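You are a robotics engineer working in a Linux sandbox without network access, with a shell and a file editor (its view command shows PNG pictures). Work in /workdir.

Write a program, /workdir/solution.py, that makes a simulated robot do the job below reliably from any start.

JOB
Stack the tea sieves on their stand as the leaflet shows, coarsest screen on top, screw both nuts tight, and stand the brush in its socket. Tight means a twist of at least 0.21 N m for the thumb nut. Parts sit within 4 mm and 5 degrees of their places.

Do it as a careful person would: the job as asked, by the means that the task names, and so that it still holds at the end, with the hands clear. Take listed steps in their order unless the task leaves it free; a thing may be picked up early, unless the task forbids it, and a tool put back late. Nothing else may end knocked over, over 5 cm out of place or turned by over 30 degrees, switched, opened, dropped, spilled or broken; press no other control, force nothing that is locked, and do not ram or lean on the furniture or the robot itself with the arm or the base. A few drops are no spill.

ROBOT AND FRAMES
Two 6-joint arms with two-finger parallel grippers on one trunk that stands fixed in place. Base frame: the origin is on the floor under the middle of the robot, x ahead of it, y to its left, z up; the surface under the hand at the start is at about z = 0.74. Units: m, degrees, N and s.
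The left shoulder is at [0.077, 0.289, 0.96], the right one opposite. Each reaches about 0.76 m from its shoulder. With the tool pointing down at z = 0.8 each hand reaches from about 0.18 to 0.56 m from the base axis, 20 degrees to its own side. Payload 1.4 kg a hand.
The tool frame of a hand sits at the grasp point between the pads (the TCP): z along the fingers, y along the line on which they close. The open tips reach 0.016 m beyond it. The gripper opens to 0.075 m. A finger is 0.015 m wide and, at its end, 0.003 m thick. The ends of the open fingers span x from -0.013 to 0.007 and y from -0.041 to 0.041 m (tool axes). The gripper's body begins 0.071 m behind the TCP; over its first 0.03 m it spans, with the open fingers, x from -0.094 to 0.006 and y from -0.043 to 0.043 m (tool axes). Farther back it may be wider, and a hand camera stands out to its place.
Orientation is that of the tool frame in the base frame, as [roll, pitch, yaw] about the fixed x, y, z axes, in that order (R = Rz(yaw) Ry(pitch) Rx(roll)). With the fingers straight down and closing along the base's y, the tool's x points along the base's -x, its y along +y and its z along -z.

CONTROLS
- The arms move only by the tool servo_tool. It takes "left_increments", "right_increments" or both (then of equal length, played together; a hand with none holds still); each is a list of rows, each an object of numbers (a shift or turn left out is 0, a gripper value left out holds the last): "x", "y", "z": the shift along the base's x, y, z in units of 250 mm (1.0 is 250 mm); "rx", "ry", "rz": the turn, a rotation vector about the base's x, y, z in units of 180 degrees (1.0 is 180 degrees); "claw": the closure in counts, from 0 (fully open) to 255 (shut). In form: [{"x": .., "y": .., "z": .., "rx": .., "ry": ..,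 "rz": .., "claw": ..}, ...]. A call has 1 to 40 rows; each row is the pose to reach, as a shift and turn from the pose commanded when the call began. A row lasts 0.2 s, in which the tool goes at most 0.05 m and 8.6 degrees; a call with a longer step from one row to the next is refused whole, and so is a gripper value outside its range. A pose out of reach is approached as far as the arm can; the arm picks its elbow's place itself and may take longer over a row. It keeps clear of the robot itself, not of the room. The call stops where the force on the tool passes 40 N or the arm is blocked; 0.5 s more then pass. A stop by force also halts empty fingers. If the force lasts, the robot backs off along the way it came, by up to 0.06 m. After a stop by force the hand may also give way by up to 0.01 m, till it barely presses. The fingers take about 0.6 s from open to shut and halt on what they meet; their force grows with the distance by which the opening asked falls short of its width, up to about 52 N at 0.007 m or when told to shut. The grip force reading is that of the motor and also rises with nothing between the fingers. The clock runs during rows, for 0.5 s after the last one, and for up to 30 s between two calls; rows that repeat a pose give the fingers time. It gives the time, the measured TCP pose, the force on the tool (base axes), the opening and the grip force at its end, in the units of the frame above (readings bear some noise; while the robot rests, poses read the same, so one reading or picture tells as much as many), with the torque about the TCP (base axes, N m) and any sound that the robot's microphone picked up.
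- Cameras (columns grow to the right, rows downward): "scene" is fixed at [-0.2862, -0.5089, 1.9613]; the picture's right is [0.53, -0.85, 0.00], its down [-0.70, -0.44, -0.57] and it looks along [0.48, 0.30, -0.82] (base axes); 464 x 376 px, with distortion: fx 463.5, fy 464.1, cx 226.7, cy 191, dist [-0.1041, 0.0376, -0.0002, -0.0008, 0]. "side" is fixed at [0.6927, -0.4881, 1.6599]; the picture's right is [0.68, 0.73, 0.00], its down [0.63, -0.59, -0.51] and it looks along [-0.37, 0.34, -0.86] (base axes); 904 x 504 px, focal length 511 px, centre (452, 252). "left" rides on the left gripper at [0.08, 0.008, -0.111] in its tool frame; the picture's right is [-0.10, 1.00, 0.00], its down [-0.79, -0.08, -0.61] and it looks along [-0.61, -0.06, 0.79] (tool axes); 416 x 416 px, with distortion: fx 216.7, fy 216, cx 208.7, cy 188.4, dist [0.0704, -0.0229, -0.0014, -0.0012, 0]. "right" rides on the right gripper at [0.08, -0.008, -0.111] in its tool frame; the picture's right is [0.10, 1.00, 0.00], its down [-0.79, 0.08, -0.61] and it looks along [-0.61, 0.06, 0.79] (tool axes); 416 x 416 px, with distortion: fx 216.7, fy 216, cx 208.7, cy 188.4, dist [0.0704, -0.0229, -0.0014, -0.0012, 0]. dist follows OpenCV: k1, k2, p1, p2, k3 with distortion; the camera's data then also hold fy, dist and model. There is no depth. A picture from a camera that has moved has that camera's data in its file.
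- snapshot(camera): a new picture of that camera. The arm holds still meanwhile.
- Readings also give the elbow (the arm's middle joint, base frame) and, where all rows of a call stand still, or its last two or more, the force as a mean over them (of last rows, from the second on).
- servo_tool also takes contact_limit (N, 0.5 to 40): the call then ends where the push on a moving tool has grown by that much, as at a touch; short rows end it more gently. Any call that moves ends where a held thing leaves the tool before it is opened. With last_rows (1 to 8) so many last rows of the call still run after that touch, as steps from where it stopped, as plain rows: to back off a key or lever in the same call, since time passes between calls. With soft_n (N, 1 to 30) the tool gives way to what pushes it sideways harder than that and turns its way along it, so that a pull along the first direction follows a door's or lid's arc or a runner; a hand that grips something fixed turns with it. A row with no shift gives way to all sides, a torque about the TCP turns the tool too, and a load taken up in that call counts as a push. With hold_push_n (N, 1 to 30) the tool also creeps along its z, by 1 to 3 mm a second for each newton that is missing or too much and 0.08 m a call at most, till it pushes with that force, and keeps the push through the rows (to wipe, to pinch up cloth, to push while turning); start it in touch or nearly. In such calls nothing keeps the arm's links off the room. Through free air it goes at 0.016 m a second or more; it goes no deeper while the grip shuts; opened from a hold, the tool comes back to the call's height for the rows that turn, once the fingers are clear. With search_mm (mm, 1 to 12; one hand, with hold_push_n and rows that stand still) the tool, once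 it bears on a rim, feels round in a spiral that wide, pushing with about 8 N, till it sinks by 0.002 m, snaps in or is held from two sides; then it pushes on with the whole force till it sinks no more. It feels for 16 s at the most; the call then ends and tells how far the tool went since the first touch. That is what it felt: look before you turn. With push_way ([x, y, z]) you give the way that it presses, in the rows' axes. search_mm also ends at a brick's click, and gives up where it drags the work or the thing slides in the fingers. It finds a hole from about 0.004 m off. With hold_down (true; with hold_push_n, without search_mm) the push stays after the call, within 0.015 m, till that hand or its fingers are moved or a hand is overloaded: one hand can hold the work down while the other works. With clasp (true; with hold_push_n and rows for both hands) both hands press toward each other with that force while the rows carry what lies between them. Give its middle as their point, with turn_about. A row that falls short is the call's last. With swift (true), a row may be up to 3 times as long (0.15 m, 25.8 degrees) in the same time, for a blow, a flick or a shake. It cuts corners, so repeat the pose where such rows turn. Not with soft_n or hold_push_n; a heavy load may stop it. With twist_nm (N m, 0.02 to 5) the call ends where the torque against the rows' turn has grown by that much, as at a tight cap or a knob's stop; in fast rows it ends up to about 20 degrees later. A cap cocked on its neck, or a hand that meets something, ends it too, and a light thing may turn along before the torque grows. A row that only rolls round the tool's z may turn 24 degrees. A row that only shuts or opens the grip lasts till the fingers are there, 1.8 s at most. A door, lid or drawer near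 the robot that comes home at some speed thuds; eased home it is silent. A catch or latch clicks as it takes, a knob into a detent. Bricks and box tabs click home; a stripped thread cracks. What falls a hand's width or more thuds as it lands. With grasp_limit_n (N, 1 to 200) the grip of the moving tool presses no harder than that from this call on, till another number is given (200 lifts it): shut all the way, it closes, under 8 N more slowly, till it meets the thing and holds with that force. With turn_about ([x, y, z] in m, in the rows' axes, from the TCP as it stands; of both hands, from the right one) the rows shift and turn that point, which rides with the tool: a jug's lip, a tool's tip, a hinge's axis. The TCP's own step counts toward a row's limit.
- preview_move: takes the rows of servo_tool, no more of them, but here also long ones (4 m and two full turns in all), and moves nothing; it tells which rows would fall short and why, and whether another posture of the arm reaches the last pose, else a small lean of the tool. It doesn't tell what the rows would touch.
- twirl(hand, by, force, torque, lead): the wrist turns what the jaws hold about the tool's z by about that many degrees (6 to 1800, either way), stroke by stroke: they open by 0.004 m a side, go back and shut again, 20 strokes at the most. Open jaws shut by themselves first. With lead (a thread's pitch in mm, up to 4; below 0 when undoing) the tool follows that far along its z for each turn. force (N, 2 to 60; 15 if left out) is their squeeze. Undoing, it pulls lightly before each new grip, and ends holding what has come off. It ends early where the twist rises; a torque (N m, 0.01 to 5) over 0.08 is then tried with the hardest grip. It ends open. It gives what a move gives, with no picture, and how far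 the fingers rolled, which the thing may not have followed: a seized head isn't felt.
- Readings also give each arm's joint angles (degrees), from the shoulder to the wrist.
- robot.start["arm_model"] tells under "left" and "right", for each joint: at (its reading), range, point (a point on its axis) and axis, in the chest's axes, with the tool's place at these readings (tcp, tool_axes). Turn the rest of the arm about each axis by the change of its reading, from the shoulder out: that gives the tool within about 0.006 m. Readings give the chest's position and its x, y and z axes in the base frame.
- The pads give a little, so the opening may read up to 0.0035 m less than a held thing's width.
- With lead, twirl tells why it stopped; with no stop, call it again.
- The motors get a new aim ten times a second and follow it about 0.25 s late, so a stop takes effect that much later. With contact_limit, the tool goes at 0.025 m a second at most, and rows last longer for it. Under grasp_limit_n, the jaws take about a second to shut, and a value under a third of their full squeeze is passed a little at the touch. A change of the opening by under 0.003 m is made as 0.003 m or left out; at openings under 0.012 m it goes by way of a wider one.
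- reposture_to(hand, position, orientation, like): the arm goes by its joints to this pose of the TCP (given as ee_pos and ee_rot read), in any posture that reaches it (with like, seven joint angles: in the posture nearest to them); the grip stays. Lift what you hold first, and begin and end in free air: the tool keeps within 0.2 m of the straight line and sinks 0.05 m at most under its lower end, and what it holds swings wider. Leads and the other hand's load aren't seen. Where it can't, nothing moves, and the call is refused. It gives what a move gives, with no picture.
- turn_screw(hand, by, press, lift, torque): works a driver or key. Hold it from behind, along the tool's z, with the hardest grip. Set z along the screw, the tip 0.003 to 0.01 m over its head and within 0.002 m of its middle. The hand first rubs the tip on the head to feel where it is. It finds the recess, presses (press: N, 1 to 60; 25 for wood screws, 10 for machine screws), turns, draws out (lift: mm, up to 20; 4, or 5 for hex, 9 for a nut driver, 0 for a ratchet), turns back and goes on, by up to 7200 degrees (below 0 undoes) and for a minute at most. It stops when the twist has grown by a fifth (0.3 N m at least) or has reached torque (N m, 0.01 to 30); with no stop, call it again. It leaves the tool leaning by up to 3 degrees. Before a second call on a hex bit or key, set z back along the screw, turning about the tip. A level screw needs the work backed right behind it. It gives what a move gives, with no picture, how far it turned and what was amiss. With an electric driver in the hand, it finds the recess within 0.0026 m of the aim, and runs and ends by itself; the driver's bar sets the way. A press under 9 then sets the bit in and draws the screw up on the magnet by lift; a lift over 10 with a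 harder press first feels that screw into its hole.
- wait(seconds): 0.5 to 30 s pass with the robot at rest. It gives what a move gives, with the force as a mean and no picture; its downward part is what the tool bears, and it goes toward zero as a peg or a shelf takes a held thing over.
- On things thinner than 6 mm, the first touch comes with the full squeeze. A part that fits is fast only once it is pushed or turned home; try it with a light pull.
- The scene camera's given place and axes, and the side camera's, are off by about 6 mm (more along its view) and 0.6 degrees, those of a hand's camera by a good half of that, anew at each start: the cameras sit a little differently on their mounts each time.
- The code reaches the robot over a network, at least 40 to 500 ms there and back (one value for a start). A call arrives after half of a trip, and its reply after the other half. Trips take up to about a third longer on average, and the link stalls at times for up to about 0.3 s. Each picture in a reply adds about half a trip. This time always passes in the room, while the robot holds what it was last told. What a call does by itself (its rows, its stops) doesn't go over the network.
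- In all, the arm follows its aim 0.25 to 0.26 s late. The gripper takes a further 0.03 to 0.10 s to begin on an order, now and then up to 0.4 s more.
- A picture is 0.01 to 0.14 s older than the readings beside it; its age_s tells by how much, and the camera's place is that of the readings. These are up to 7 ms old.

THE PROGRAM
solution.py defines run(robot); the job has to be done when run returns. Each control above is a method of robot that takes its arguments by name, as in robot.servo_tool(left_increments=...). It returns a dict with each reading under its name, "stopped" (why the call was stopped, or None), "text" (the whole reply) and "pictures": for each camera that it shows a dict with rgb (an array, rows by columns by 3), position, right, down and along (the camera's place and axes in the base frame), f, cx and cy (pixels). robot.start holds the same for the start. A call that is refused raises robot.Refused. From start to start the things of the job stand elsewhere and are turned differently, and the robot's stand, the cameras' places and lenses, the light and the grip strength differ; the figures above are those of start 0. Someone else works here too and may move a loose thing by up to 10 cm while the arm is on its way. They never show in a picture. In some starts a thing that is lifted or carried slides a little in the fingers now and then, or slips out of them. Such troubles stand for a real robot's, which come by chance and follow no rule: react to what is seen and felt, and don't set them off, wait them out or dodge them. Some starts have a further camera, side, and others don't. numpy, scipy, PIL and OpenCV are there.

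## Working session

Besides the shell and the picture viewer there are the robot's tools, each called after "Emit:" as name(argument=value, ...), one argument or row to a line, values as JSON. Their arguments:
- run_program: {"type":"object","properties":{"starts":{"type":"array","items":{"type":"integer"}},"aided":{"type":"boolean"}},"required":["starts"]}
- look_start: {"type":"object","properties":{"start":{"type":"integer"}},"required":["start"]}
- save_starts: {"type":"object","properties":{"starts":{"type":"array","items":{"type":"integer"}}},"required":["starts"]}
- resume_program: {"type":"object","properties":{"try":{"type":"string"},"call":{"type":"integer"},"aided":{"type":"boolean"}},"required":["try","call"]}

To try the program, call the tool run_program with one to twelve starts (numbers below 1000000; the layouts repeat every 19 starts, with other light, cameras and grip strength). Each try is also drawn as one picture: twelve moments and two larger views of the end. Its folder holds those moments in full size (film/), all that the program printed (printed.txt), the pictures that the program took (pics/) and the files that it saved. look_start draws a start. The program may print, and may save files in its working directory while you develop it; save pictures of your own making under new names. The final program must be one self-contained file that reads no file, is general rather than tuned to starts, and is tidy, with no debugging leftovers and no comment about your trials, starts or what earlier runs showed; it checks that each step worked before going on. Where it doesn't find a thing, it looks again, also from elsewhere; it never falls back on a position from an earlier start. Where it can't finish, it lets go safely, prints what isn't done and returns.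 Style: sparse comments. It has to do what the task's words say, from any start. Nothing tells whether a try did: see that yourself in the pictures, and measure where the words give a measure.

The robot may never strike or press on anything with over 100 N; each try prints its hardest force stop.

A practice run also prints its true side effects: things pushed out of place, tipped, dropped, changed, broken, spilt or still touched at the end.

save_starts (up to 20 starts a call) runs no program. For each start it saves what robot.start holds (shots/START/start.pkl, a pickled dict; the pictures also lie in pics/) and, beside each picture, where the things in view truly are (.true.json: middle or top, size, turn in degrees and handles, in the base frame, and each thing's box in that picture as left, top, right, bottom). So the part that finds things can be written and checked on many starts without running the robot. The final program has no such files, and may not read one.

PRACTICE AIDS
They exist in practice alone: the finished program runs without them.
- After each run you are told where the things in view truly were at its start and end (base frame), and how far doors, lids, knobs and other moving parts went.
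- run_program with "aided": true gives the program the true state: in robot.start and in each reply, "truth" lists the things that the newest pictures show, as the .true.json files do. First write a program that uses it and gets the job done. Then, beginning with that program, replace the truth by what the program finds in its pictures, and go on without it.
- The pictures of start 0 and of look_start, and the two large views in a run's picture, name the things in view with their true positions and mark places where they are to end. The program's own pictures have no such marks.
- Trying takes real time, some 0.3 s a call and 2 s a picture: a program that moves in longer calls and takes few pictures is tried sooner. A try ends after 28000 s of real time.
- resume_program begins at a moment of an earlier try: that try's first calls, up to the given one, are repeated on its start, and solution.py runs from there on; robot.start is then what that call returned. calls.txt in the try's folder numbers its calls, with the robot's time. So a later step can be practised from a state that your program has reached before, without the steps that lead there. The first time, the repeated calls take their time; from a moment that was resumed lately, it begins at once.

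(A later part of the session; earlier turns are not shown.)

```bash
cd /workdir && cat src/f_hand.py src/a_geom.py; cat dev/devrun.py dev/spy.py dev/full.py dev/ed.py
```

```text
# ---------------------------------------------------------------- moving a hand

STIFFNESS = np.array([80, 80, 80, 12, 12, 12])
FRICTION = np.radians([0.12, 0.28, 0.1, 0.18, 0.2, 0.2])
WEIGHTS = {"pan": 1.8, "ring": 1.8, "lid": 1.5, "bar": 0.5, "nut": 0.6}
SLIDE = spread((1.0, 0.2, 1.0), (0.5, 1.5, 0.5))


class Trouble(Exception):
    """A step didn't work."""


def allowed(q):
    """Joint angles within their ranges, with the elbow kept from stretching out."""
    q = q + max(JOINT_LOW[2] + np.radians(8) - q[2], 0) * np.array([0, -0.5, 1, -0.5, 0, 0])
    return np.clip(q, JOINT_LOW + 0.005, JOINT_HIGH - 0.005)


class Hand:
    """One arm, moved by the true poses of its tool."""

    def __init__(self, robot, world, name):
        self.robot, self.world, self.name, self.tool = robot, world, name, world.tools[name]
        self.aim, self.astray, self.reply = self.tool.reading, False, robot.start
        self.load = self.grasp = None

    def pose(self):
        return self.tool.pose()

    def miss(self, T):
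        return T[:3, 3] - self.pose()[:3, 3]

    def room(self, opening=None):
        load = load_balls(self.load, self.load.local) if self.load else None
        return Room(self.world, self.name, self.tool.opening if opening is None else opening, load)

    def torque_about(self, point):
        """The upward part of the torque on the tool, about a point."""
        force, torque = self.reply[self.name + "_ft_force"], self.reply[self.name + "_wrist_torque"]
        return torque[2] + np.cross(self.pose()[:3, 3] - point, force)[2]

    def take_in(self, reply):
        self.reply, self.tool.opening = reply, reply[self.name + "_grip_width"]
        self.tool.read(read_pose(reply, self.name))

    def rows(self, aims):
        """Splits the way into rows that are short enough, also for a nearly straight elbow, which sets the arm swinging."""
        bends = np.degrees(joints(self.name, np.array([self.aim, *aims]))[:, 2] - ELBOW_BEND)
        least = np.abs(np.diff(bends)) / np.maximum((bends[1:] + bends[:-1]) / 12, 4)
        return [T for A, B, n in zip([self.aim, *aims], aims, least) for T in between(A, B, 0.045, 8.5, n)]

    def play(self, aims, opening=None, **options):
        """Runs through commanded poses; tells whether it got to the last one."""
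        aims, arrived = self.rows(aims), True
        claw = {} if opening is None else {"claw": int(round(255 * (1 - min(opening, OPEN) / OPEN)))}
        while aims and arrived:
            part, aims = aims[:40], aims[40:]
            steps = [np.r_[(T - self.aim)[:3, 3] / 0.25, rotvec(T @ inverse(self.aim)) / np.pi] for T in part]
            rows = [dict(zip(("x", "y", "z", "rx", "ry", "rz"), step.tolist()), **claw) for step in steps]
            self.take_in(self.robot.servo_tool(**{self.name + "_increments": rows}, **options))
            arrived = not (self.reply["stopped"] or any("out of reach" in key for key in self.reply))
            self.aim = part[-1]
        if self.astray or not arrived:
            self.stay()
        if self.load and self.tool.opening < 0.4 * self.grasp.width:
            self.lose()
        return arrived

    def stay(self):
        """Commands the arm to where it is, as the commanded pose is unknown after a call that ended early."""
        self.aim = forward(self.name, allowed(self.tool.parent.q + self.sag(self.tool.parent.q)))
        angles = Rotation.from_matrix(self.aim[:3, :3]).as_euler("xyz", degrees=True)
        try:
            self.take_in(self.robot.reposture_to(hand=self.name, position=self.aim[:3, 3].tolist(), orientation=angles.tolist(),
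                                                 like=self.reply[self.name + "_joint angles"]))
            self.astray = False
        except self.robot.Refused:
            self.astray = True

    def sag(self, q):
        if self.load is None:
            return 0.0
        z = (forward(self.name, q + 1e-4 * np.eye(7, 6)) @ self.load.local)[:, 2, 3]
        return WEIGHTS.get(self.load.name, 0.2) * (z[:6] - z[6]) / 1e-4 / STIFFNESS

    def command(self, T, keep=0.0):
        """The pose to command so as to get to T. On a short way a share of the joints' present lag is kept."""
        q = self.tool.joints_for(T)
        aim = q + self.sag(q)
        if keep:
            now, trail = joints(self.name, self.aim), np.linalg.norm((self.aim - self.tool.reading)[:3, 3])
            aim += keep * (now - self.tool.parent.q - self.sag(q)) * 0.01 / max(trail, 0.01)
            aim += FRICTION * np.tanh((aim - now) / 0.004)
        return forward(self.name, allowed(aim))

    def glide(self, aim, step):
        way = between(self.aim, aim, step, 7)
        if not self.play([*way, way[-1]]):
            raise Trouble("the %s hand was stopped" % self.name)

    def nudge(self, shift, step=0.003):
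        self.glide(forward(self.name, allowed(joints(self.name, shifted(self.aim, shift)))), step)

    def lower(self, T, within=0.001, tries=3):
        """Comes down to T and nudges the tool sideways, never back up, as the joints lag otherwise on that way."""
        for attempt in range(tries):
            miss = self.miss(T)
            aside = np.hypot(miss[0], miss[1])
            if aside < within and miss[2] > -0.002:
                return
            self.glide(self.command(raised(T, -max(miss[2], 0)), 0.9 if attempt and aside > 0.002 else 0.6), 0.007)

    def follow(self, route):
        """Goes straight from pose to pose, to end in free air."""
        aims, last = [], self.aim
        for via in route:
            way = between(last, self.command(via), 0.022 if self.load else 0.03, 7.5)
            aims, last = aims + [*way, way[-1], way[-1]], way[-1]
        return self.play(aims[:-1])

    def rise(self, height):
        """Goes straight up, as far as there is reach and room."""
        room, way = self.room(), np.array([raised(self.pose(), dz) for dz in np.linspace(0, height, 9)])
        ease, gap = room.ease(way), room.gap(way)
        free = (ease > min(ease[0] - 0.5, 1.5)) & (gap > min(gap[0] - 0.002, 0.002))
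        self.follow([way[max(np.cumprod(free).sum() - 1, 2)]])

    def route(self, T, opening=None):
        """A free way to T; the fingers take the opening beforehand if they have room for that."""
        if opening is not None and abs(opening - self.tool.opening) > 0.003:
            widths = np.linspace(self.tool.opening, opening, 4)[1:]
            if min(self.room(width).gap(self.pose()[None])[0] for width in widths) > 0.008:
                self.grip(opening)
        return self.room().route(self.pose(), T)

    def travel(self, T, opening=None, route=None):
        route = route or self.route(T, opening)
        if route is None and opening is not None and self.room().gap(self.pose()[None])[0] < 0.025:
            self.rise(0.04)
            route = self.route(T, opening)
        if route is None:
            raise Trouble("no free way for the %s hand" % self.name)
        if not self.follow(route) or np.linalg.norm(self.miss(T)) > 0.018:
            raise Trouble("the %s hand was held up on its way" % self.name)
        if opening is not None and abs(opening - self.tool.opening) > 0.003:
            self.grip(opening)

    def grip(self, opening, force=200):
        self.play([self.aim] * 2, opening, grasp_limit_n=force)

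    def take(self, thing, grasp):
        self.grip(0, 35)
        if abs(self.tool.opening - grasp.width) > 0.0025 + 0.04 * grasp.width:
            self.grip(grasp.opening)
            thing.lost = True
            raise Trouble("the grip on the %s missed" % thing.name)
        thing.shape, self.load, self.grasp = SHAPES[thing.name], thing, grasp
        thing.move_to(self.tool, spread(0, 0))
        thing.doubt(thing.in_own_axes(spread((2, 1.5, 1.5), (2.5, 3, 3))))

    def let_go(self):
        thing, self.load = self.load, None
        thing.move_to(None, spread((1.5, 1.5, 2), 2))
        self.grip(self.grasp.opening)

    def lose(self):
        thing, self.load = self.load, None
        thing.hang(None, rigid((*thing.place()[:2], TABLE + thing.shape.rest)), JOLT)
        thing.lost = True
        raise Trouble("the %s slipped out of the fingers" % thing.name)

    def look(self):
        if self.load:
            self.load.doubt(self.load.in_own_axes(SLIDE))
        shot = self.robot.snapshot(camera=self.name)["pictures"][self.name]
        picture = self.world.picture(self.name, shot)
        self.world.track(picture)
        return picture
"""Stacks the tea sieves on their stand, clamps them and stands the brush in its socket."""
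import itertools
import re

import cv2
import numpy as np
from scipy.sparse.csgraph import dijkstra
from scipy.spatial.transform import Rotation

HANDS = ("left", "right")
SIDE = {"left": 1, "right": -1}
TABLE = 0.74
UP = np.array([0.0, 0.0, 1.0])


# ---------------------------------------------------------------- geometry

def turn(axis, angle):
    """Rotation matrices about a coordinate axis; the angle (radians) may be an array."""
    c, s = np.cos(angle), np.sin(angle)
    i, j = (axis + 1) % 3, (axis + 2) % 3
    R = np.zeros(np.shape(angle) + (3, 3))
    R[..., axis, axis] = 1
    R[..., i, i], R[..., i, j], R[..., j, i], R[..., j, j] = c, -s, s, c
    return R


def rigid(p=(0, 0, 0), R=np.eye(3)):
    p = np.asarray(p, float)
    T = np.zeros(np.broadcast_shapes(p.shape[:-1], R.shape[:-2]) + (4, 4))
    T[..., :3, :3], T[..., :3, 3], T[..., 3, 3] = R, p, 1
    return T


def inverse(T):
    R = np.swapaxes(T[..., :3, :3], -1, -2)
    return rigid(-(R @ T[..., :3, 3:])[..., 0], R)


def apply(T, points):
    return np.asarray(points) @ T[:3, :3].T + T[:3, 3]


def twist(v):
    v = np.array(v, float)
    return rigid(v[..., :3], Rotation.from_rotvec(v[..., 3:]).as_matrix())


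def untwist(T):
    return np.concatenate([T[..., :3, 3], rotvec(T)], -1)


def adjoint(T):
    R = T[:3, :3]
    return np.block([[R, np.cross(T[:3, 3], R.T).T], [np.zeros((3, 3)), R]])


def spread(mm, degrees):
    """Covariance of a twist, from its deviations along and about each axis."""
    return np.diag(np.r_[np.broadcast_to(mm, 3) / 1000, np.radians(np.broadcast_to(degrees, 3))] ** 2 + 1e-14)


def rotvec(R):
    return Rotation.from_matrix(R[..., :3, :3]).as_rotvec()


def shifted(T, d):
    return rigid(d) @ T


def raised(T, dz):
    return shifted(T, UP * dz)


def turned_about(T, point, R):
    return rigid(point, R) @ shifted(T, -np.asarray(point))


def yaw_of(T):
    return np.arctan2(T[1, 0], T[0, 0])


def tilt_of(T):
    return np.degrees(np.arccos(np.clip(T[2, 2], -1, 1)))


def wrap(angle):
    return (angle + np.pi) % (2 * np.pi) - np.pi


def unit(v):
    return v / (np.linalg.norm(v, axis=-1, keepdims=True) + 1e-12)


def pointing(azimuth, tilt, lean=0.0):
    """Tool axes: fingers down, tipped ahead by tilt and sideways by lean, facing azimuth (degrees)."""
    return turn(2, np.radians(azimuth)) @ turn(0, np.radians(lean)) @ turn(1, np.pi - np.radians(tilt))


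def between(A, B, step=0.01, angle=4.0, least=1):
    """Poses on the straight way from A to B, without A."""
    d, r = B[:3, 3] - A[:3, 3], rotvec(B @ inverse(A))
    n = int(np.ceil(max(1, least, np.linalg.norm(d) / step, np.degrees(np.linalg.norm(r)) / angle)))
    u = np.arange(1, n + 1)[:, None] / n
    return rigid(A[:3, 3] + u * d, Rotation.from_rotvec(u * r).as_matrix() @ A[:3, :3])


# ---------------------------------------------------------------- arm kinematics

SHOULDER, UPPER_ARM, FOREARM, ELBOW_BEND, WRIST = 0.02, 0.264, 0.2523, np.radians(13.76), 0.074
WRIST_TO_TCP = np.array([0.044, 0.0, 0.166])
JOINT_LOW = np.radians([-140, -88, 13.76, -88, -88, -118])
JOINT_HIGH = np.radians([140, 118, 175, 88, 88, 118])


def arm_base(hand):
    return np.array([0.06, 0.3 * SIDE[hand], 0.96])


def forward(hand, q):
    """Tool poses for joint angles q (..., 6), signed alike for both arms."""
    a2, a3, a4 = q[..., 1], q[..., 1] + q[..., 2] - ELBOW_BEND, q[..., 1] + q[..., 2] + q[..., 3]
    r = SHOULDER + UPPER_ARM * np.sin(a2) + FOREARM * np.sin(a3) + WRIST * np.sin(a4)
    z = UPPER_ARM * np.cos(a2) + FOREARM * np.cos(a3) + WRIST * np.cos(a4)
    R = turn(2, q[..., 0]) @ turn(1, a4) @ turn(0, q[..., 4]) @ turn(2, q[..., 5])
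    wrist = np.stack([r * np.cos(q[..., 0]), r * np.sin(q[..., 0]), z], -1)
    return rigid(arm_base(hand) + wrist + R @ WRIST_TO_TCP, R)


def joints(hand, T):
    """Joint angles for tool poses; the elbow comes out beyond straight where a pose is too far."""
    w = T[..., :3, 3] - T[..., :3, :3] @ WRIST_TO_TCP - arm_base(hand)
    q1 = np.arctan2(w[..., 1], w[..., 0])
    R = turn(2, -q1) @ T[..., :3, :3]
    a4 = np.arctan2(R[..., 0, 2], R[..., 2, 2]) % (2 * np.pi)
    q5 = -np.arcsin(np.clip(R[..., 1, 2], -1, 1))
    q6 = np.arctan2(R[..., 1, 0], R[..., 1, 1])
    r = np.hypot(w[..., 0], w[..., 1]) - SHOULDER - WRIST * np.sin(a4)
    z = w[..., 2] - WRIST * np.cos(a4)
    c = (r * r + z * z - UPPER_ARM ** 2 - FOREARM ** 2) / (2 * UPPER_ARM * FOREARM)
    bend = np.arccos(np.clip(c, -1, 1)) - np.maximum(c - 1, 0)
    q2 = np.arctan2(r, z) - np.arctan2(FOREARM * np.sin(bend), UPPER_ARM + FOREARM * np.cos(bend))
    q3 = bend + ELBOW_BEND
    return np.stack([q1, q2, q3, a4 - q2 - q3, q5, q6], -1)


def read_pose(reply, hand):
    R = Rotation.from_euler("xyz", reply[hand + "_ee_rot"], degrees=True).as_matrix()
    return rigid(reply[hand + "_ee_pos"], R)


import pickle, io, time, traceback, sys
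class Logged:
    def __init__(s, robot):
        s.robot, s.start, s.Refused, s.log, s.marks = robot, robot.start, robot.Refused, [('start', {}, robot.start)], {}
    def __getattr__(s, name):
        def call(**kw):
            r = getattr(s.robot, name)(**kw); s.log.append((name, kw, r)); return r
        return call
class _P(pickle.Pickler):
    def persistent_id(s, o):
        if isinstance(o, Logged) or type(o).__name__ == 'Replay': return ('robot',)
        if isinstance(o, type) and globals().get(o.__name__) is o and o.__name__ != 'Rotation': return ('class', o.__name__)
        if isinstance(o, Shape):
            for k, v in SHAPES.items():
                if v is o: return ('shape', k)
def freeze(job):
    f = io.BytesIO(); _P(f).dump((job, RANDOM.bit_generator.state)); return f.getvalue()
def thaw(data, robot):
    class U(pickle.Unpickler):
        def persistent_load(s, i): return robot if i[0] == 'robot' else globals()[i[1]] if i[0] == 'class' else SHAPES[i[1]]
    job, RANDOM.bit_generator.state = U(io.BytesIO(data)).load()
    return job
class Tee:
    def __init__(s, R): s.R, s.real, s.f, s.line = R, sys.stdout, open('trace.txt', 'w'), ''
    def write(s, t):
        s.f.write(t); s.line += t
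        if t.endswith('\n'):
            if s.line[:1].isupper(): s.real.write('%d %s' % (len(s.R.log) - 1, s.line))
            s.line = ''
    def flush(s): s.f.flush()
def run(robot):
    R = Logged(robot); t0 = time.time(); real, sys.stdout = sys.stdout, Tee(R)
    try: main(R)
    except Exception: traceback.print_exc(file=real)
    finally:
        sys.stdout.flush(); sys.stdout = real
        pickle.dump((R.log, R.marks), open('log.pkl', 'wb')); print('calls', len(R.log) - 1, 'real', round(time.time() - t0))
def mark(R, job):
    R.marks[len(R.log) - 1] = freeze(job); print('mark', len(R.log) - 1)
def resumed(R, run, call):
    return thaw(pickle.load(open(f'/workdir/runs/{run}/log.pkl', 'rb'))[1][call], R)


# ---- dev logging
def _truth(robot):
    for e in robot.log[::-1]:
        if e[2].get('truth'): return e[2]['truth']
    return []
def truth_near(hand, thing):
    key = thing.name.split()[0]
    tr = [t for t in _truth(hand.robot) if key in t['name'] and 'tray' not in t['name']]
    if not tr: return ''
    t = min(tr, key=lambda t: np.linalg.norm(np.array(t['centre']) - thing.place() - UP * thing.shape.height / 2))
    return 'T', *[round(1e3 * x) for x in t['centre']], t['yaw'], t['tilt']
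def _wrap(cls, name, after, before=None):
    f = getattr(cls, name)
    def g(*a, **k):
        if before: before(*a, **k)
        r = f(*a, **k)
        if after: after(r, *a, **k)
        return r
    setattr(cls, name, g)
def _n(hand): return '@%d' % (len(hand.robot.log) - 1)
def _q(t): return '%.2f%s' % (t.match.quality, '' if t.seen else '!') if t.match else '-'
def _az(T): return round(np.degrees(wrap(yaw_of(T) - np.pi)))
def _off(seat, t):
    T = seat.offset(t); return '%s tilt %.1f' % (np.round(T[:3, 3] * 1e3, 1), tilt_of(T))
_wrap(Fitter, 'pick', lambda r, job, hand, thing, *a: print('  ', _n(hand), 'held', hand.tool.opening, _q(thing), 'tilt %.1f' % tilt_of(thing.pose()), truth_near(hand, thing)),
      lambda job, hand, thing, g, near: print(_n(hand), thing.name, hand.name, np.round(thing.place() * 1e3), 'tilt', round(180 - tilt_of(g.pose)), 'az', _az(near)))
_wrap(Fitter, 'carry', lambda r, job, hand, seat: print('  ', _n(hand), 'over', _off(seat, hand.load), 'az', _az(hand.pose()), 'roll', r))
Fitter.note = lambda job, what, hand, seat: print('     ', _n(hand), what, _off(seat, hand.load), _q(hand.load), _q(job.stand), truth_near(hand, hand.load), hand.reply[hand.name + '_ft_force'][2])
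_wrap(Fitter, 'inspect', lambda r, job, hand, t, seat: print('  ', _n(hand), 'left', seat.holds(t), _off(seat, t), _q(t), _q(job.stand), truth_near(hand, t)))
_wrap(Fitter, 'find', None, lambda job, t: t.lost and print(_n(job.hands[0]), 'find', t.name))
_wrap(Fitter, 'survey', lambda r, job: print(_n(job.hands[0]), 'survey, unknown:', [t.name for t in job.world.things if not t.known]))
_wrap(Screwing, 'plan', lambda r, s: print(_n(s.hand), 'screw', s.hand.name, 'tilt', round(180 - tilt_of(s.grasp.pose)), s.low, s.high))
Screwing.note = lambda s, what: print('     ', _n(s.hand), what, round(s.turned), 'M %.2f' % s.torque(), 'b %.0f' % s.bearing(), np.round(s.hand.miss(s.pose(s.bearing())) * -1e3, 1), s.hand.tool.opening, _q(s.nut), truth_near(s.hand, s.nut), (s.hand.reply['stopped'] or '')[30:60])
def carry_on(R, fitter, todo):
    try:
        while todo:
            mark(R, (fitter, todo)); fitter.persist(*todo[0][1:]); todo.pop(0)
        print('DONE')
    except Trouble as trouble:
        print("STOPPED, as %s. Not done: %d" % (trouble, len(todo)))
    withdraw(fitter)
def main(R):
    np.set_printoptions(precision=1, suppress=True)
    fitter = Fitter(R); todo = steps(fitter); fitter.survey()
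    carry_on(R, fitter, todo)
A,B,C,D,E,F,G=['/workdir/src/'+x+'.py' for x in ('a_geom','b_shapes','c_vision','d_world','e_plan','f_hand','g_job')]
def sub(f,a,b,n=1):
    s=open(f).read(); assert s.count(a)>=1,(f,a); assert n==0 or s.count(a)==n,(f,a,s.count(a)); open(f,'w').write(s.replace(a,b))
def cut(f,a,b,new):
    s=open(f).read(); assert s.count(a)==1,(f,a,s.count(a)); i=s.index(a); j=s.index(b,i+1) if b else len(s); open(f,'w').write(s[:i]+new+s[j:])
```

```bash
cd /workdir && cat src/b_shapes.py src/c_vision.py; cat dev/rp.py
```

```text
# ---------------------------------------------------------------- shapes
# A part's origin is the middle of its underside. An edge's colour is its Lab step from outside to inside.

LIGHT, DARK, ANY = (1, 0, 0), (-1, 0, 0), (0, 0, 0)
GREEN, WOOD, BROWN, BRASS = (0, -1, -0.5), (0, -0.5, 1), (-0.4, 0.1, 1), (0, -0.3, 1)
NEAR, FAR = 1, -1
STUDS = np.array([[0.08, 0.0], [-0.08, 0.0]])
SOCKET, HOLDER = np.array([0.078, -0.0465]), np.array([0.085, -0.031])
TRAY_FLOOR = 0.004


class Circle:
    def __init__(self, z, r, colour, facing=0, at=(0, 0)):
        self.centre, self.r, self.colour, self.facing = np.array([*at, z]), r, colour, facing

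    def marks(self, eye, spacing):
        """Points on the edge, with the ways along it and out of it."""
        a = np.linspace(0, 2 * np.pi, max(12, int(2 * np.pi * self.r / spacing)), endpoint=False)
        out = np.stack([np.cos(a), np.sin(a), 0 * a], -1)
        return self.centre + self.r * out, np.cross(UP, out), out


class Flanks:
    facing = 0

    def __init__(self, low, high, r, colour, at=(0, 0)):
        self.low, self.high, self.r, self.colour, self.at = low, high, r, colour, np.array([*at, 0])

    def marks(self, eye, spacing):
        d = eye - self.at
        away = np.hypot(d[0], d[1])
        n = max(3, int((self.high - self.low) / spacing * away / np.hypot(away, d[2] - self.high)))
        a = np.arctan2(d[1], d[0]) + np.repeat([1, -1], n) * np.arccos(min(self.r / away, 1))
        out = np.stack([np.cos(a), np.sin(a), 0 * a], -1)
        z = np.tile(self.low + (np.arange(n) + 0.5) / n * (self.high - self.low), 2)
        return self.at + self.r * out + z[:, None] * UP, np.tile(UP, (2 * n, 1)), out


class Line:
    def __init__(self, a, b, out, colour, facing=0):
        self.a, self.b, self.out, self.colour, self.facing = np.array(a), np.array(b), out, colour, facing

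    def marks(self, eye, spacing):
        n = max(2, int(np.linalg.norm(self.b - self.a) / spacing))
        u = (np.arange(n)[:, None] + 0.5) / n
        return self.a + u * (self.b - self.a), np.tile(unit(self.b - self.a), (n, 1)), np.tile(self.out, (n, 1))


def rectangle(a, b, z, colour, facing=0, corner=0.003):
    return [edge for s in (1, -1) for edge in (
        Line((s * a, corner - b, z), (s * a, b - corner, z), (s, 0, 0), colour, facing),
        Line((corner - a, s * b, z), (a - corner, s * b, z), (0, s, 0), colour, facing))]


class Tube:
    def __init__(self, low, high, outer, inner=-1.0, at=(0, 0)):
        self.low, self.high, self.outer, self.inner, self.at = low, high, outer, inner, np.array(at)

    def distance(self, p):
        r = np.hypot(p[..., 0] - self.at[0], p[..., 1] - self.at[1])
        return beyond(np.maximum(r - self.outer, self.inner - r),
                      np.maximum(p[..., 2] - self.high, self.low - p[..., 2]))

    def balls(self):
        if self.outer < 0.012:
            return np.array([(*self.at, z, self.outer) for z in np.arange(self.low + self.outer, self.high, 0.008)])
        return np.array([(self.outer * np.cos(a), self.outer * np.sin(a), z, 0) for z in (self.low, self.high)
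                         for a in np.arange(0, 2 * np.pi, 0.012 / self.outer)])

    def blocks(self, p, way, start, end, pad):
        t = (np.array([[self.low - pad], [self.high + pad]]) - p[:, 2]) / way[:, 2]
        a, b = np.maximum(t.min(0), start), np.minimum(t.max(0), end)
        q, e = p[:, :2] - self.at, way[:, :2]
        nearest = np.clip(-(q * e).sum(1) / (e * e).sum(1), a, b)
        r = np.linalg.norm(q + e * np.stack([nearest, a, b])[..., None], axis=-1)
        return (b > a) & (r[0] < self.outer + pad) & (r[1:].max(0) > self.inner - pad)


class Box:
    def __init__(self, low, high):
        self.low, self.high = np.array(low), np.array(high)

    def distance(self, p):
        d = np.maximum(p - self.high, self.low - p)
        return beyond(beyond(d[..., 0], d[..., 1]), d[..., 2])

    def balls(self):
        r = (self.high[2] - self.low[2]) / 2
        x, y = (np.linspace(self.low[k] + r, self.high[k] - r, n) for k, n in ((0, 19), (1, 3)))
        return np.array([(a, b, self.low[2] + r, r) for a in x for b in y])

    def blocks(self, p, way, start, end, pad):
        t = np.stack([self.low - pad - p, self.high + pad - p]) / way
        return np.minimum(t.max(0).min(1), end) > np.maximum(t.min(0).max(1), start)


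def beyond(a, b):
    return np.hypot(np.maximum(a, 0), np.maximum(b, 0)) + np.minimum(np.maximum(a, b), 0)


class Shape:
    """Edges and solids of a part. rest is its height over the table at first, sure a convincing likeness,
    and telling the numbers of the edges that tell which way round it stands."""

    def __init__(self, radius, height, edges, solids, faint=(), rest=TRAY_FLOOR, sure=0.42, round_=True, telling=range(99)):
        self.radius, self.height, self.solids = radius, height, solids
        self.edges, self.clear_edges = [*edges, *faint], len(edges)
        self.rest, self.sure, self.round, self.telling = rest, sure, round_, telling

    def outline(self, eye, spacing):
        """Marks seen from eye: place, way along (the inside to its left), colour, edge number, whether it must show."""
        parts = []
        for k, edge in enumerate(self.edges):
            p, along, out = edge.marks(eye, spacing)
            to_eye = unit(eye - p)
            keep = ((out * to_eye).sum(1) - 0.05) * edge.facing * to_eye[:, 2] >= 0
            along = along * np.where((np.cross(out, along) * to_eye).sum(1) < 0, -1, 1)[:, None]
            colour = unit(np.array(edge.colour, float))
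            parts.append(np.c_[p, along, np.tile([*colour, k, k < self.clear_edges], (len(p), 1))][keep])
        return np.concatenate(parts)

    def hides(self, eye, p, pad):
        length = np.linalg.norm(eye - p, axis=1)
        way = (eye - p) / length[:, None] + 1e-9
        start = 0.003 if pad <= 0 else 0.002 + pad
        return np.any([np.zeros(len(p), bool)] + [s.blocks(p, way, start, length, pad) for s in self.solids], 0)


def rim(z):
    return [Circle(z - 0.0008, 0.051, LIGHT, NEAR), Circle(z - 0.0002, 0.0506, LIGHT, FAR),
            Circle(z - 0.0002, 0.0474, ANY, NEAR), Circle(z - 0.0008, 0.047, DARK, FAR)]


def screen(colour):
    return Shape(0.0452, 0.024,
                 [Circle(0.0055, 0.0452, colour, FAR), Circle(0.003, 0.0452, colour, NEAR),
                  Circle(0.0055, 0.0385, -np.array(colour), NEAR), Circle(0.024, 0.0063, colour, FAR),
                  Flanks(0.008, 0.023, 0.0063, colour)],
                 [Tube(0, 0.005, 0.0452), Tube(0, 0.024, 0.0063)])


def bar(colour, rest):
    return Shape(0.098, 0.01,
                 rectangle(0.096, 0.019, 0.01, colour, FAR) + rectangle(0.096, 0.019, 0.0, colour, NEAR)
                 + [Circle(0.01, 0.0122, (-1, 0, -0.5))] + [Circle(0.01, 0.0046, DARK, 0, at) for at in STUDS],
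                 [Box((-0.096, -0.019, 0), (0.096, 0.019, 0.01))], rest=rest, sure=0.33, round_=False)


def tray(a, b, pink=(0, 1, -0.6)):
    rims = [Box(*np.sort([(s * x, s * y, 0), (s * a, s * b, 0.013)], 0))
            for s in (1, -1) for x, y in ((a - 0.004, -b), (-a, b - 0.004))]
    blocks = [Box((x - 0.004, 0.002, 0), (x + 0.004, 0.048, 0.016)) for x in (-0.05, 0.05)]
    return Shape(np.hypot(a, b), 0.024,
                 rectangle(a, b, 0.012, pink, FAR, 0.014) + rectangle(a, b, 0.007, pink, NEAR, 0.014)
                 + [Flanks(0.006, 0.023, 0.012, WOOD, HOLDER), Circle(0.024, 0.012, WOOD, FAR, HOLDER),
                    Circle(0.004, 0.012, WOOD, NEAR, HOLDER)],
                 [Box((-a, -b, 0), (a, b, TRAY_FLOOR)), Tube(0, 0.024, 0.012, 0.0075, HOLDER), *rims, *blocks],
                 rest=0.0, sure=0.3, round_=False, telling=range(8, 11))


SHAPES = {
    "tray": tray(0.1125, 0.0575),
    "stand": Shape(
        0.119, 0.17,
        rectangle(0.1, 0.065, 0.0093, GREEN, FAR) + rectangle(0.0995, 0.0645, 0.004, GREEN, NEAR)
        + [Circle(0.0143, 0.0527, DARK, FAR), Flanks(0.012, 0.032, 0.0118, (0, 1, 1), SOCKET),
           Circle(0.0343, 0.0118, (0.5, 1, 1), FAR, SOCKET), Circle(0.0343, 0.0075, DARK, 0, SOCKET)]
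        + [edge for at in STUDS for edge in (
            Circle(0.015, 0.0074, (1, 1, 0), 0, at), Flanks(0.02, 0.075, 0.0039, ANY, at),
            Flanks(0.075, 0.138, 0.0039, ANY, at), Circle(0.147, 0.0068, ANY, FAR, at),
            Flanks(0.152, 0.168, 0.0038, ANY, at), Circle(0.17, 0.003, ANY, FAR, at))],
        [Box((-0.1, -0.065, 0), (0.1, 0.065, 0.009)), Tube(0, 0.0343, 0.0118, 0.0075, SOCKET)]
        + [solid for at in STUDS for solid in (Tube(0, 0.17, 0.0039, at=at), Tube(0.143, 0.147, 0.0068, at=at))],
        [Circle(0.0143, 0.0565, LIGHT, NEAR), Circle(0.01, 0.0565, DARK, NEAR), Circle(0.0143, 0.0527, DARK, NEAR)],
        rest=0.0, sure=0.28, round_=False, telling=range(9, 12)),
    "pan": Shape(0.051, 0.03, rim(0.03), [Tube(0, 0.0295, 0.051, 0.047), Tube(0, 0.002, 0.051)],
                 [Flanks(0.003, 0.027, 0.051, ANY)], sure=0.38),
    "ring": Shape(0.051, 0.042, rim(0.042) + [Circle(0.011, 0.0377, (-1, 0, -1))],
                  [Tube(0.008, 0.0415, 0.051, 0.047), Tube(0, 0.011, 0.046, 0.038)],
                  [Flanks(0.01, 0.039, 0.051, ANY)]),
    "fine screen": screen((0, 0.4, -1)),
    "medium screen": screen((0.3, 0, 1)),
    "coarse screen": screen((0, 1, 0.6)),
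    "lid": Shape(0.051, 0.034,
                 [Circle(0.011, 0.051, ANY), Flanks(0.014, 0.032, 0.0076, DARK),
                  Circle(0.0335, 0.0076, DARK, FAR), Circle(0.012, 0.0076, DARK, NEAR)],
                 [Tube(0.008, 0.011, 0.051), Tube(0, 0.011, 0.046), Tube(0.01, 0.0335, 0.0076)], sure=0.5),
    "bar": bar(ANY, 0.0),
    "bar on blocks": bar(WOOD, 0.016),
    "nut": Shape(0.0145, 0.016,
                 [Circle(0.016, 0.0145, BRASS, FAR), Circle(0.006, 0.0145, BRASS, NEAR), Flanks(0.007, 0.015, 0.0145, BRASS),
                  Circle(0.016, 0.004, DARK), Circle(0.0, 0.004, DARK)],
                 [Tube(0.006, 0.016, 0.0145), Tube(0, 0.006, 0.009)],
                 [Circle(0.016, 0.0143, ANY, NEAR), Circle(0.0, 0.009, ANY, NEAR)]),
    "brush": Shape(0.01, 0.101, [Flanks(0.002, 0.03, 0.0068, BROWN), Flanks(0.03, 0.06, 0.0068, BROWN),
                                 Circle(0.0005, 0.0065, BROWN, NEAR), Flanks(0.063, 0.074, 0.0075, ANY)],
                   [Tube(0, 0.075, 0.0068), Tube(0.075, 0.101, 0.0095)], sure=0.25),
}

PLINTH = Box((-0.07, -0.44, 0.8), (0.165, 0.44, 0.86))
ARM_FEET = [Tube(0.86, 1.0, 0.068, at=arm_base(hand)[:2]) for hand in HANDS]

# A finger in the tool's frame: z, x of its back, thickness.
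FINGER = np.array([[0.016, -0.003, 0.003], [0.004, -0.016, 0.005], [-0.016, -0.036, 0.008],
                   [-0.036, -0.058, 0.016], [-0.046, -0.092, 0.021], [-0.07, -0.092, 0.023]])
FINGER_FRONT, OPEN = 0.006, 0.075


def open_fingers():
    z, x = [0.0135, 0.008, 0.0, -0.01, -0.02, -0.03], [-0.0065, -0.0112, -0.0183, -0.0248, -0.0311, -0.0375]
    back = np.c_[x, np.full(6, OPEN / 2), z]
    z, y = [0.0135, 0.006, -0.004, -0.016, -0.028, -0.04], [0.0009, 0.0027, 0.0044, 0.0067, 0.0118, 0.0168]
    front = np.c_[np.full(6, FINGER_FRONT), OPEN / 2 + np.array(y), z]
    tip = np.array([[0.0027, OPEN / 2 + 0.0005, 0.016], [0.0027, OPEN / 2 + 0.002, 0.016]])
    return Shape(0.06, 0, [Line(a * (1, s, 1), b * (1, s, 1), np.multiply(out, (1, s, 1)), DARK)
                           for line, out in ((back, (-1, -1, 0)), (front, (0, 1, 0)), (tip, (0, 0, 1)))
                           for a, b in zip(line, line[1:]) for s in (1, -1)], [], round_=False)


# ---------------------------------------------------------------- pictures

MARK_SPACING = 3.5
RANDOM = np.random.default_rng(0)


def camera_pose(shot):
    axes = np.stack([shot["right"], shot["down"], shot["along"]], 1)
    return rigid(shot["position"], Rotation.from_matrix(axes).as_matrix())


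class Picture:
    def __init__(self, shot):
        self.focal = np.array([shot["f"], shot.get("fy", shot["f"])])
        self.centre = np.array([shot["cx"], shot["cy"]])
        self.lens = np.array(shot.get("dist", np.zeros(5)), float)
        self.lab = cv2.cvtColor(np.asarray(shot["rgb"], np.float32) / 255, cv2.COLOR_RGB2Lab)
        self.smooth = cv2.GaussianBlur(self.lab, (0, 0), 0.6)
        self.clear = np.zeros(self.lab.shape[:2], np.uint8)
        self.clear[3:-3, 3:-3] = 1
        self.slopes = {}

    def project(self, p):
        z = np.maximum(p[..., 2], 0.001)
        x, y = np.clip(p[..., 0] / z, -1.6, 1.6), np.clip(p[..., 1] / z, -1.6, 1.6)
        k1, k2, p1, p2 = self.lens[:4]
        r = x * x + y * y
        g = 1 + r * (k1 + r * k2)
        return np.stack([x * g + 2 * p1 * x * y + p2 * (r + 2 * x * x),
                         y * g + p1 * (r + 2 * y * y) + 2 * p2 * x * y], -1) * self.focal + self.centre

    def index(self, uv):
        rows, columns = self.clear.shape
        i = np.rint(uv).astype(np.int32)
        return np.clip(i[..., 1], 0, rows - 1) * columns + np.clip(i[..., 0], 0, columns - 1)

    def shows(self, p):
        return (self.clear.ravel()[self.index(self.project(p))] > 0) & (p[..., 2] > 0.03)

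    def blind(self, p, pad):
        """Leaves out the hull of some points."""
        hull = cv2.convexHull(np.rint(self.project(p)).astype(np.int32))
        cv2.fillPoly(self.clear, [hull], 0)
        cv2.polylines(self.clear, [hull], True, 0, 2 * pad + 1)

    def edges_at(self, T, marks):
        """Pixels and outward normals of a part's marks at poses T in the camera's frame."""
        R = np.swapaxes(T[..., :3, :3], -1, -2)
        p = marks[:, :3] @ R + T[..., None, :3, 3]
        uv = self.project(p)
        along = unit(self.project(p + 0.0005 * marks[:, 3:6] @ R) - uv)
        return uv, np.stack([-along[..., 1], along[..., 0]], -1)

    def likeness(self, T, marks, blur):
        """How well the picture's slopes agree with a part's edges at each of the poses T."""
        if blur not in self.slopes:
            soft = cv2.GaussianBlur(self.lab, (0, 0), blur)
            g = np.concatenate([cv2.Sobel(soft, -1, 1, 0), cv2.Sobel(soft, -1, 0, 1)], -1) * (blur * 2.5 / 8)
            g *= self.clear[..., None] / (np.linalg.norm(g, axis=-1, keepdims=True) + 7)
            self.slopes[blur] = g.reshape(-1, 6)
        uv, n = self.edges_at(T, marks)
        g, n = self.slopes[blur][self.index(uv)], n.astype(np.float32)
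        inward = -(g[..., :3] * n[..., :1] + g[..., 3:] * n[..., 1:])
        fit = np.einsum("nmc,mc->nm", inward, marks[:, 6:9].astype(np.float32))
        fit *= np.abs(fit) / (np.linalg.norm(inward, axis=-1) + 0.02)
        plain = ~marks[:, 6:9].any(1)
        if plain.any():
            g, n = g[:, plain], n[:, plain]
            along = g[..., :3] * n[..., 1:] - g[..., 3:] * n[..., :1]
            fit[:, plain] = np.linalg.norm(inward[:, plain], axis=-1) - np.linalg.norm(along, axis=-1)
        number = marks[:, 9].astype(int)
        weight = np.bincount(number)[number] ** -0.5
        return fit @ (weight / weight.sum())

    def nearest_edges(self, uv, n, colours, reach):
        """Offsets along the normals to the best edge of each colour, and its strength."""
        steps = np.arange(-reach - 1, reach + 1.01, 0.5)
        line = uv[:, None] + n[:, None] * steps[:, None]
        across = np.stack([-n[:, 1], n[:, 0]], -1)[:, None]
        profile = np.mean([cv2.remap(self.smooth, (line + across * k).astype(np.float32), None, cv2.INTER_LINEAR,
                                     borderMode=cv2.BORDER_REPLICATE) for k in (-1.2, 0, 1.2)], 0)
        step = profile[:, :-2] - profile[:, 2:]
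        s = np.where(colours.any(1)[:, None], np.einsum("msc,mc->ms", step, colours), np.linalg.norm(step, axis=2))
        steps = steps[2:-2]
        peak = np.where((s[:, 1:-1] >= s[:, :-2]) & (s[:, 1:-1] >= s[:, 2:]), np.maximum(s[:, 1:-1], 0), 0)
        j, i = (peak * np.exp(-(steps / reach) ** 2)).argmax(1), np.arange(len(uv))
        a, b, c = s[i, j], s[i, j + 1], s[i, j + 2]
        return steps[j] + np.clip(0.25 * (a - c) / np.minimum(a - 2 * b + c, -1e-6), -0.5, 0.5), peak[i, j]

    def sensitivity(self, T, marks, n):
        """Pixels that each mark moves along its normal for a small twist of the part."""
        p = apply(T, marks[:, :3])
        uv = self.project(p)
        g = np.stack([((self.project(p + 1e-5 * e) - uv) * n).sum(1) for e in T[:3, :3].T], -1) / 1e-5
        return np.c_[g, np.cross(marks[:, :3], g)]


def thinned(marks, most):
    return marks[np.linspace(0, len(marks) - 1, min(most, len(marks))).astype(int)]


def draw_twists(covariance, count):
    value, axes = np.linalg.eigh(covariance)
    return RANDOM.standard_normal((count, 6)) * np.sqrt(np.maximum(value, 0)) @ axes.T


def best_twist(picture, T, marks, covariance):
    """Searches from coarse to fine, within the covariance, for the twist that fits the part to the picture."""
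    marks = thinned(marks[marks[:, 10] > 0], 110)
    A = picture.sensitivity(T, marks, picture.edges_at(T, marks)[1])
    seen = A.T @ A / len(A)
    pixels = np.sqrt(np.trace(seen @ covariance))
    if pixels < 0.7:
        return np.zeros(6)
    stiffness = np.linalg.inv(covariance)
    tries = np.r_[np.zeros((1, 6)), 1.3 * draw_twists(covariance, int(np.clip(40 * pixels ** 2, 200, 2500)))]
    for blur in (4, 2.5, 2.5, 1.5, 1.5, 1, 1):
        if blur > max(pixels, 1):
            continue
        doubt = np.einsum("ni,ij,nj->n", tries, stiffness, tries)
        best = tries[np.argsort(0.004 * doubt - picture.likeness(T @ twist(tries), marks, blur))[:12]]
        near = np.linalg.inv(stiffness + seen * 6 / blur ** 2)
        tries = np.r_[best, np.repeat(best, 25, 0) + draw_twists(near, 25 * len(best))]
    return best[0]


class Match:
    """The fit of a part's edges to a picture, as evidence on the twist from its expected pose T."""

    def __init__(self, picture, T, covariance, marks_at):
        self.quality, self.likeness, self.count, self.surprise = 0.0, 0.0, 0, np.inf
        self.expected, self.twist, marks = T, np.zeros(6), marks_at(T)
        if marks[:, 10].sum() < 10:
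            return
        x = best_twist(picture, T, marks, covariance)
        if np.abs(x[:3]).max() > 0.001 or np.abs(x[3:]).max() > 0.02:
            marks = marks_at(T @ twist(x))
            if marks[:, 10].sum() < 10:
                return
        own = marks[:, 9:10] == np.unique(marks[:, 9])
        bias = np.hypot(0.25, 0.00015 * picture.focal[0] / np.linalg.norm(T[:3, 3]))
        for reach in (3, 2, 2, 1.5):
            uv, n = picture.edges_at(T @ twist(x), marks)
            offset, strength = picture.nearest_edges(uv, n, marks[:, 6:9], reach)
            A = picture.sensitivity(T @ twist(x), marks, n)
            wanted, miss = offset + A @ x, offset
            for _ in range(3):
                w = np.clip(strength / 4, 0, 1) ** 2 / (1 + (miss / (0.35 * reach)) ** 2) ** 2 / 0.5 ** 2
                # Each edge may lie a little off as a whole, which caps what it can tell.
                shared = own * w[:, None]
                share = shared.T / (shared.sum(0) + bias ** -2)[:, None]
                weighted = A.T * w - (A.T @ shared) @ share
                self.information, self.pull = weighted @ A, weighted @ wanted
                x = covariance @ np.linalg.solve(np.eye(6) + self.information @ covariance, self.pull)
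                miss = wanted - A @ x
                miss = miss - own @ (share @ miss)
        clear = marks[:, 10] > 0
        self.twist, self.count, self.edges = x, int(clear.sum()), marks[:, 9]
        self.hits = np.clip(strength / 2 - 0.3, 0, 1) * (np.abs(wanted - A @ x) < 0.7 + bias)
        # Faint edges count only where they show.
        self.quality = float(np.average(self.hits, weights=np.where(clear, 1, 0.3 * self.hits)))
        self.likeness = float(picture.likeness((T @ twist(x))[None], marks[clear], 1)[0])
        self.surprise = float(x @ np.linalg.solve(covariance, x))

    def chi_square(self, covariance):
        """How much worse the edges fit if the pose is held to the given covariance."""
        x = covariance @ np.linalg.solve(np.eye(6) + self.information @ covariance, self.pull)
        d = x - self.twist
        return float(x @ np.linalg.solve(covariance, x) + d @ self.information @ d)
"""Replays a run with its own solution.py: rp.py RUN [first call] [last call] [scale] -> tmp/a.png; env CODE=file replays other code."""
import sys,os,pickle,io,contextlib
sys.path.insert(0,'/workdir/dev')
from mont import montage, write
RUN=sys.argv[1]; arg=lambda k,d: float(sys.argv[k]) if len(sys.argv)>k else d
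FIRST,LAST,SCALE=int(arg(2,0)),int(arg(3,1e6)),arg(4,1.3)
_src=open(os.environ.get('CODE',f'/workdir/runs/{RUN}/solution.py')).read()
exec(compile(_src,'solution.py','exec'))
np.set_printoptions(precision=2,suppress=True,linewidth=170)
_lib=open('/workdir/dev/lib.py').read(); exec(_lib[_lib.index('NAME='):])
LOG,MARKS=pickle.load(open(f'/workdir/runs/{RUN}/log.pkl','rb'))
class End(BaseException): pass
class Replay:
    Refused=type('Refused',(Exception,),{})
    def __init__(s): s.start=LOG[0][2]; s.log=[LOG[0]]; s.marks={}
    def __getattr__(s,name):
        def call(**kw):
            k=len(s.log)
            if k>=len(LOG) or k>LAST: raise End()
            if LOG[k][0]!=name: print('DIVERGED at',k,name,LOG[k][0]); raise End()
            s.log.append(LOG[k]); return LOG[k][2]
        return call
R=Replay(); IMS=[]; LB=[]; SNAPS=[]
_track=World.track
def track(w,pic,*a,**k):
    r=_track(w,pic,*a,**k); k=len(R.log)-1; globals()['W']=w
    if k>=FIRST and LOG[k][0]=='snapshot':
        shot=LOG[k][2]['pictures'][LOG[k][1]['camera']]
        IMS.append(overlay(w,pic,shot['rgb'],SCALE,rows=262) if not os.environ.get('RAW') else cv2.resize((255*(shot['rgb'][:262]/255)**.7).astype(np.uint8),None,fx=SCALE,fy=SCALE,interpolation=cv2.INTER_CUBIC)); LB.append(k)
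        if 'HOOK' in globals(): HOOK(w,pic,k)
        if os.environ.get('V'): print(' @',k,' '.join(f'{t.name}:{t.match.quality:.2f}/{t.match.likeness:.2f}/{t.match.surprise:.0f}/{t.match.count}{"" if t.seen else "!"}' for t in w.things if t.match and t.match.count))
    return r
World.track=track
if os.environ.get('HOOK'): exec(open(os.environ['HOOK']).read())
try:
    with contextlib.redirect_stdout(io.StringIO() if os.environ.get('Q') else sys.stdout): main(R)
except End: pass
except Trouble as e: print('Trouble',e)
if 'DONE' in globals(): DONE()
if IMS and not os.environ.get('NOPIC'): write('/workdir/tmp/a.png',montage(IMS[-int(os.environ.get('N',12)):],int(1700//(416*SCALE)),1,LB[-int(os.environ.get('N',12)):]))
```

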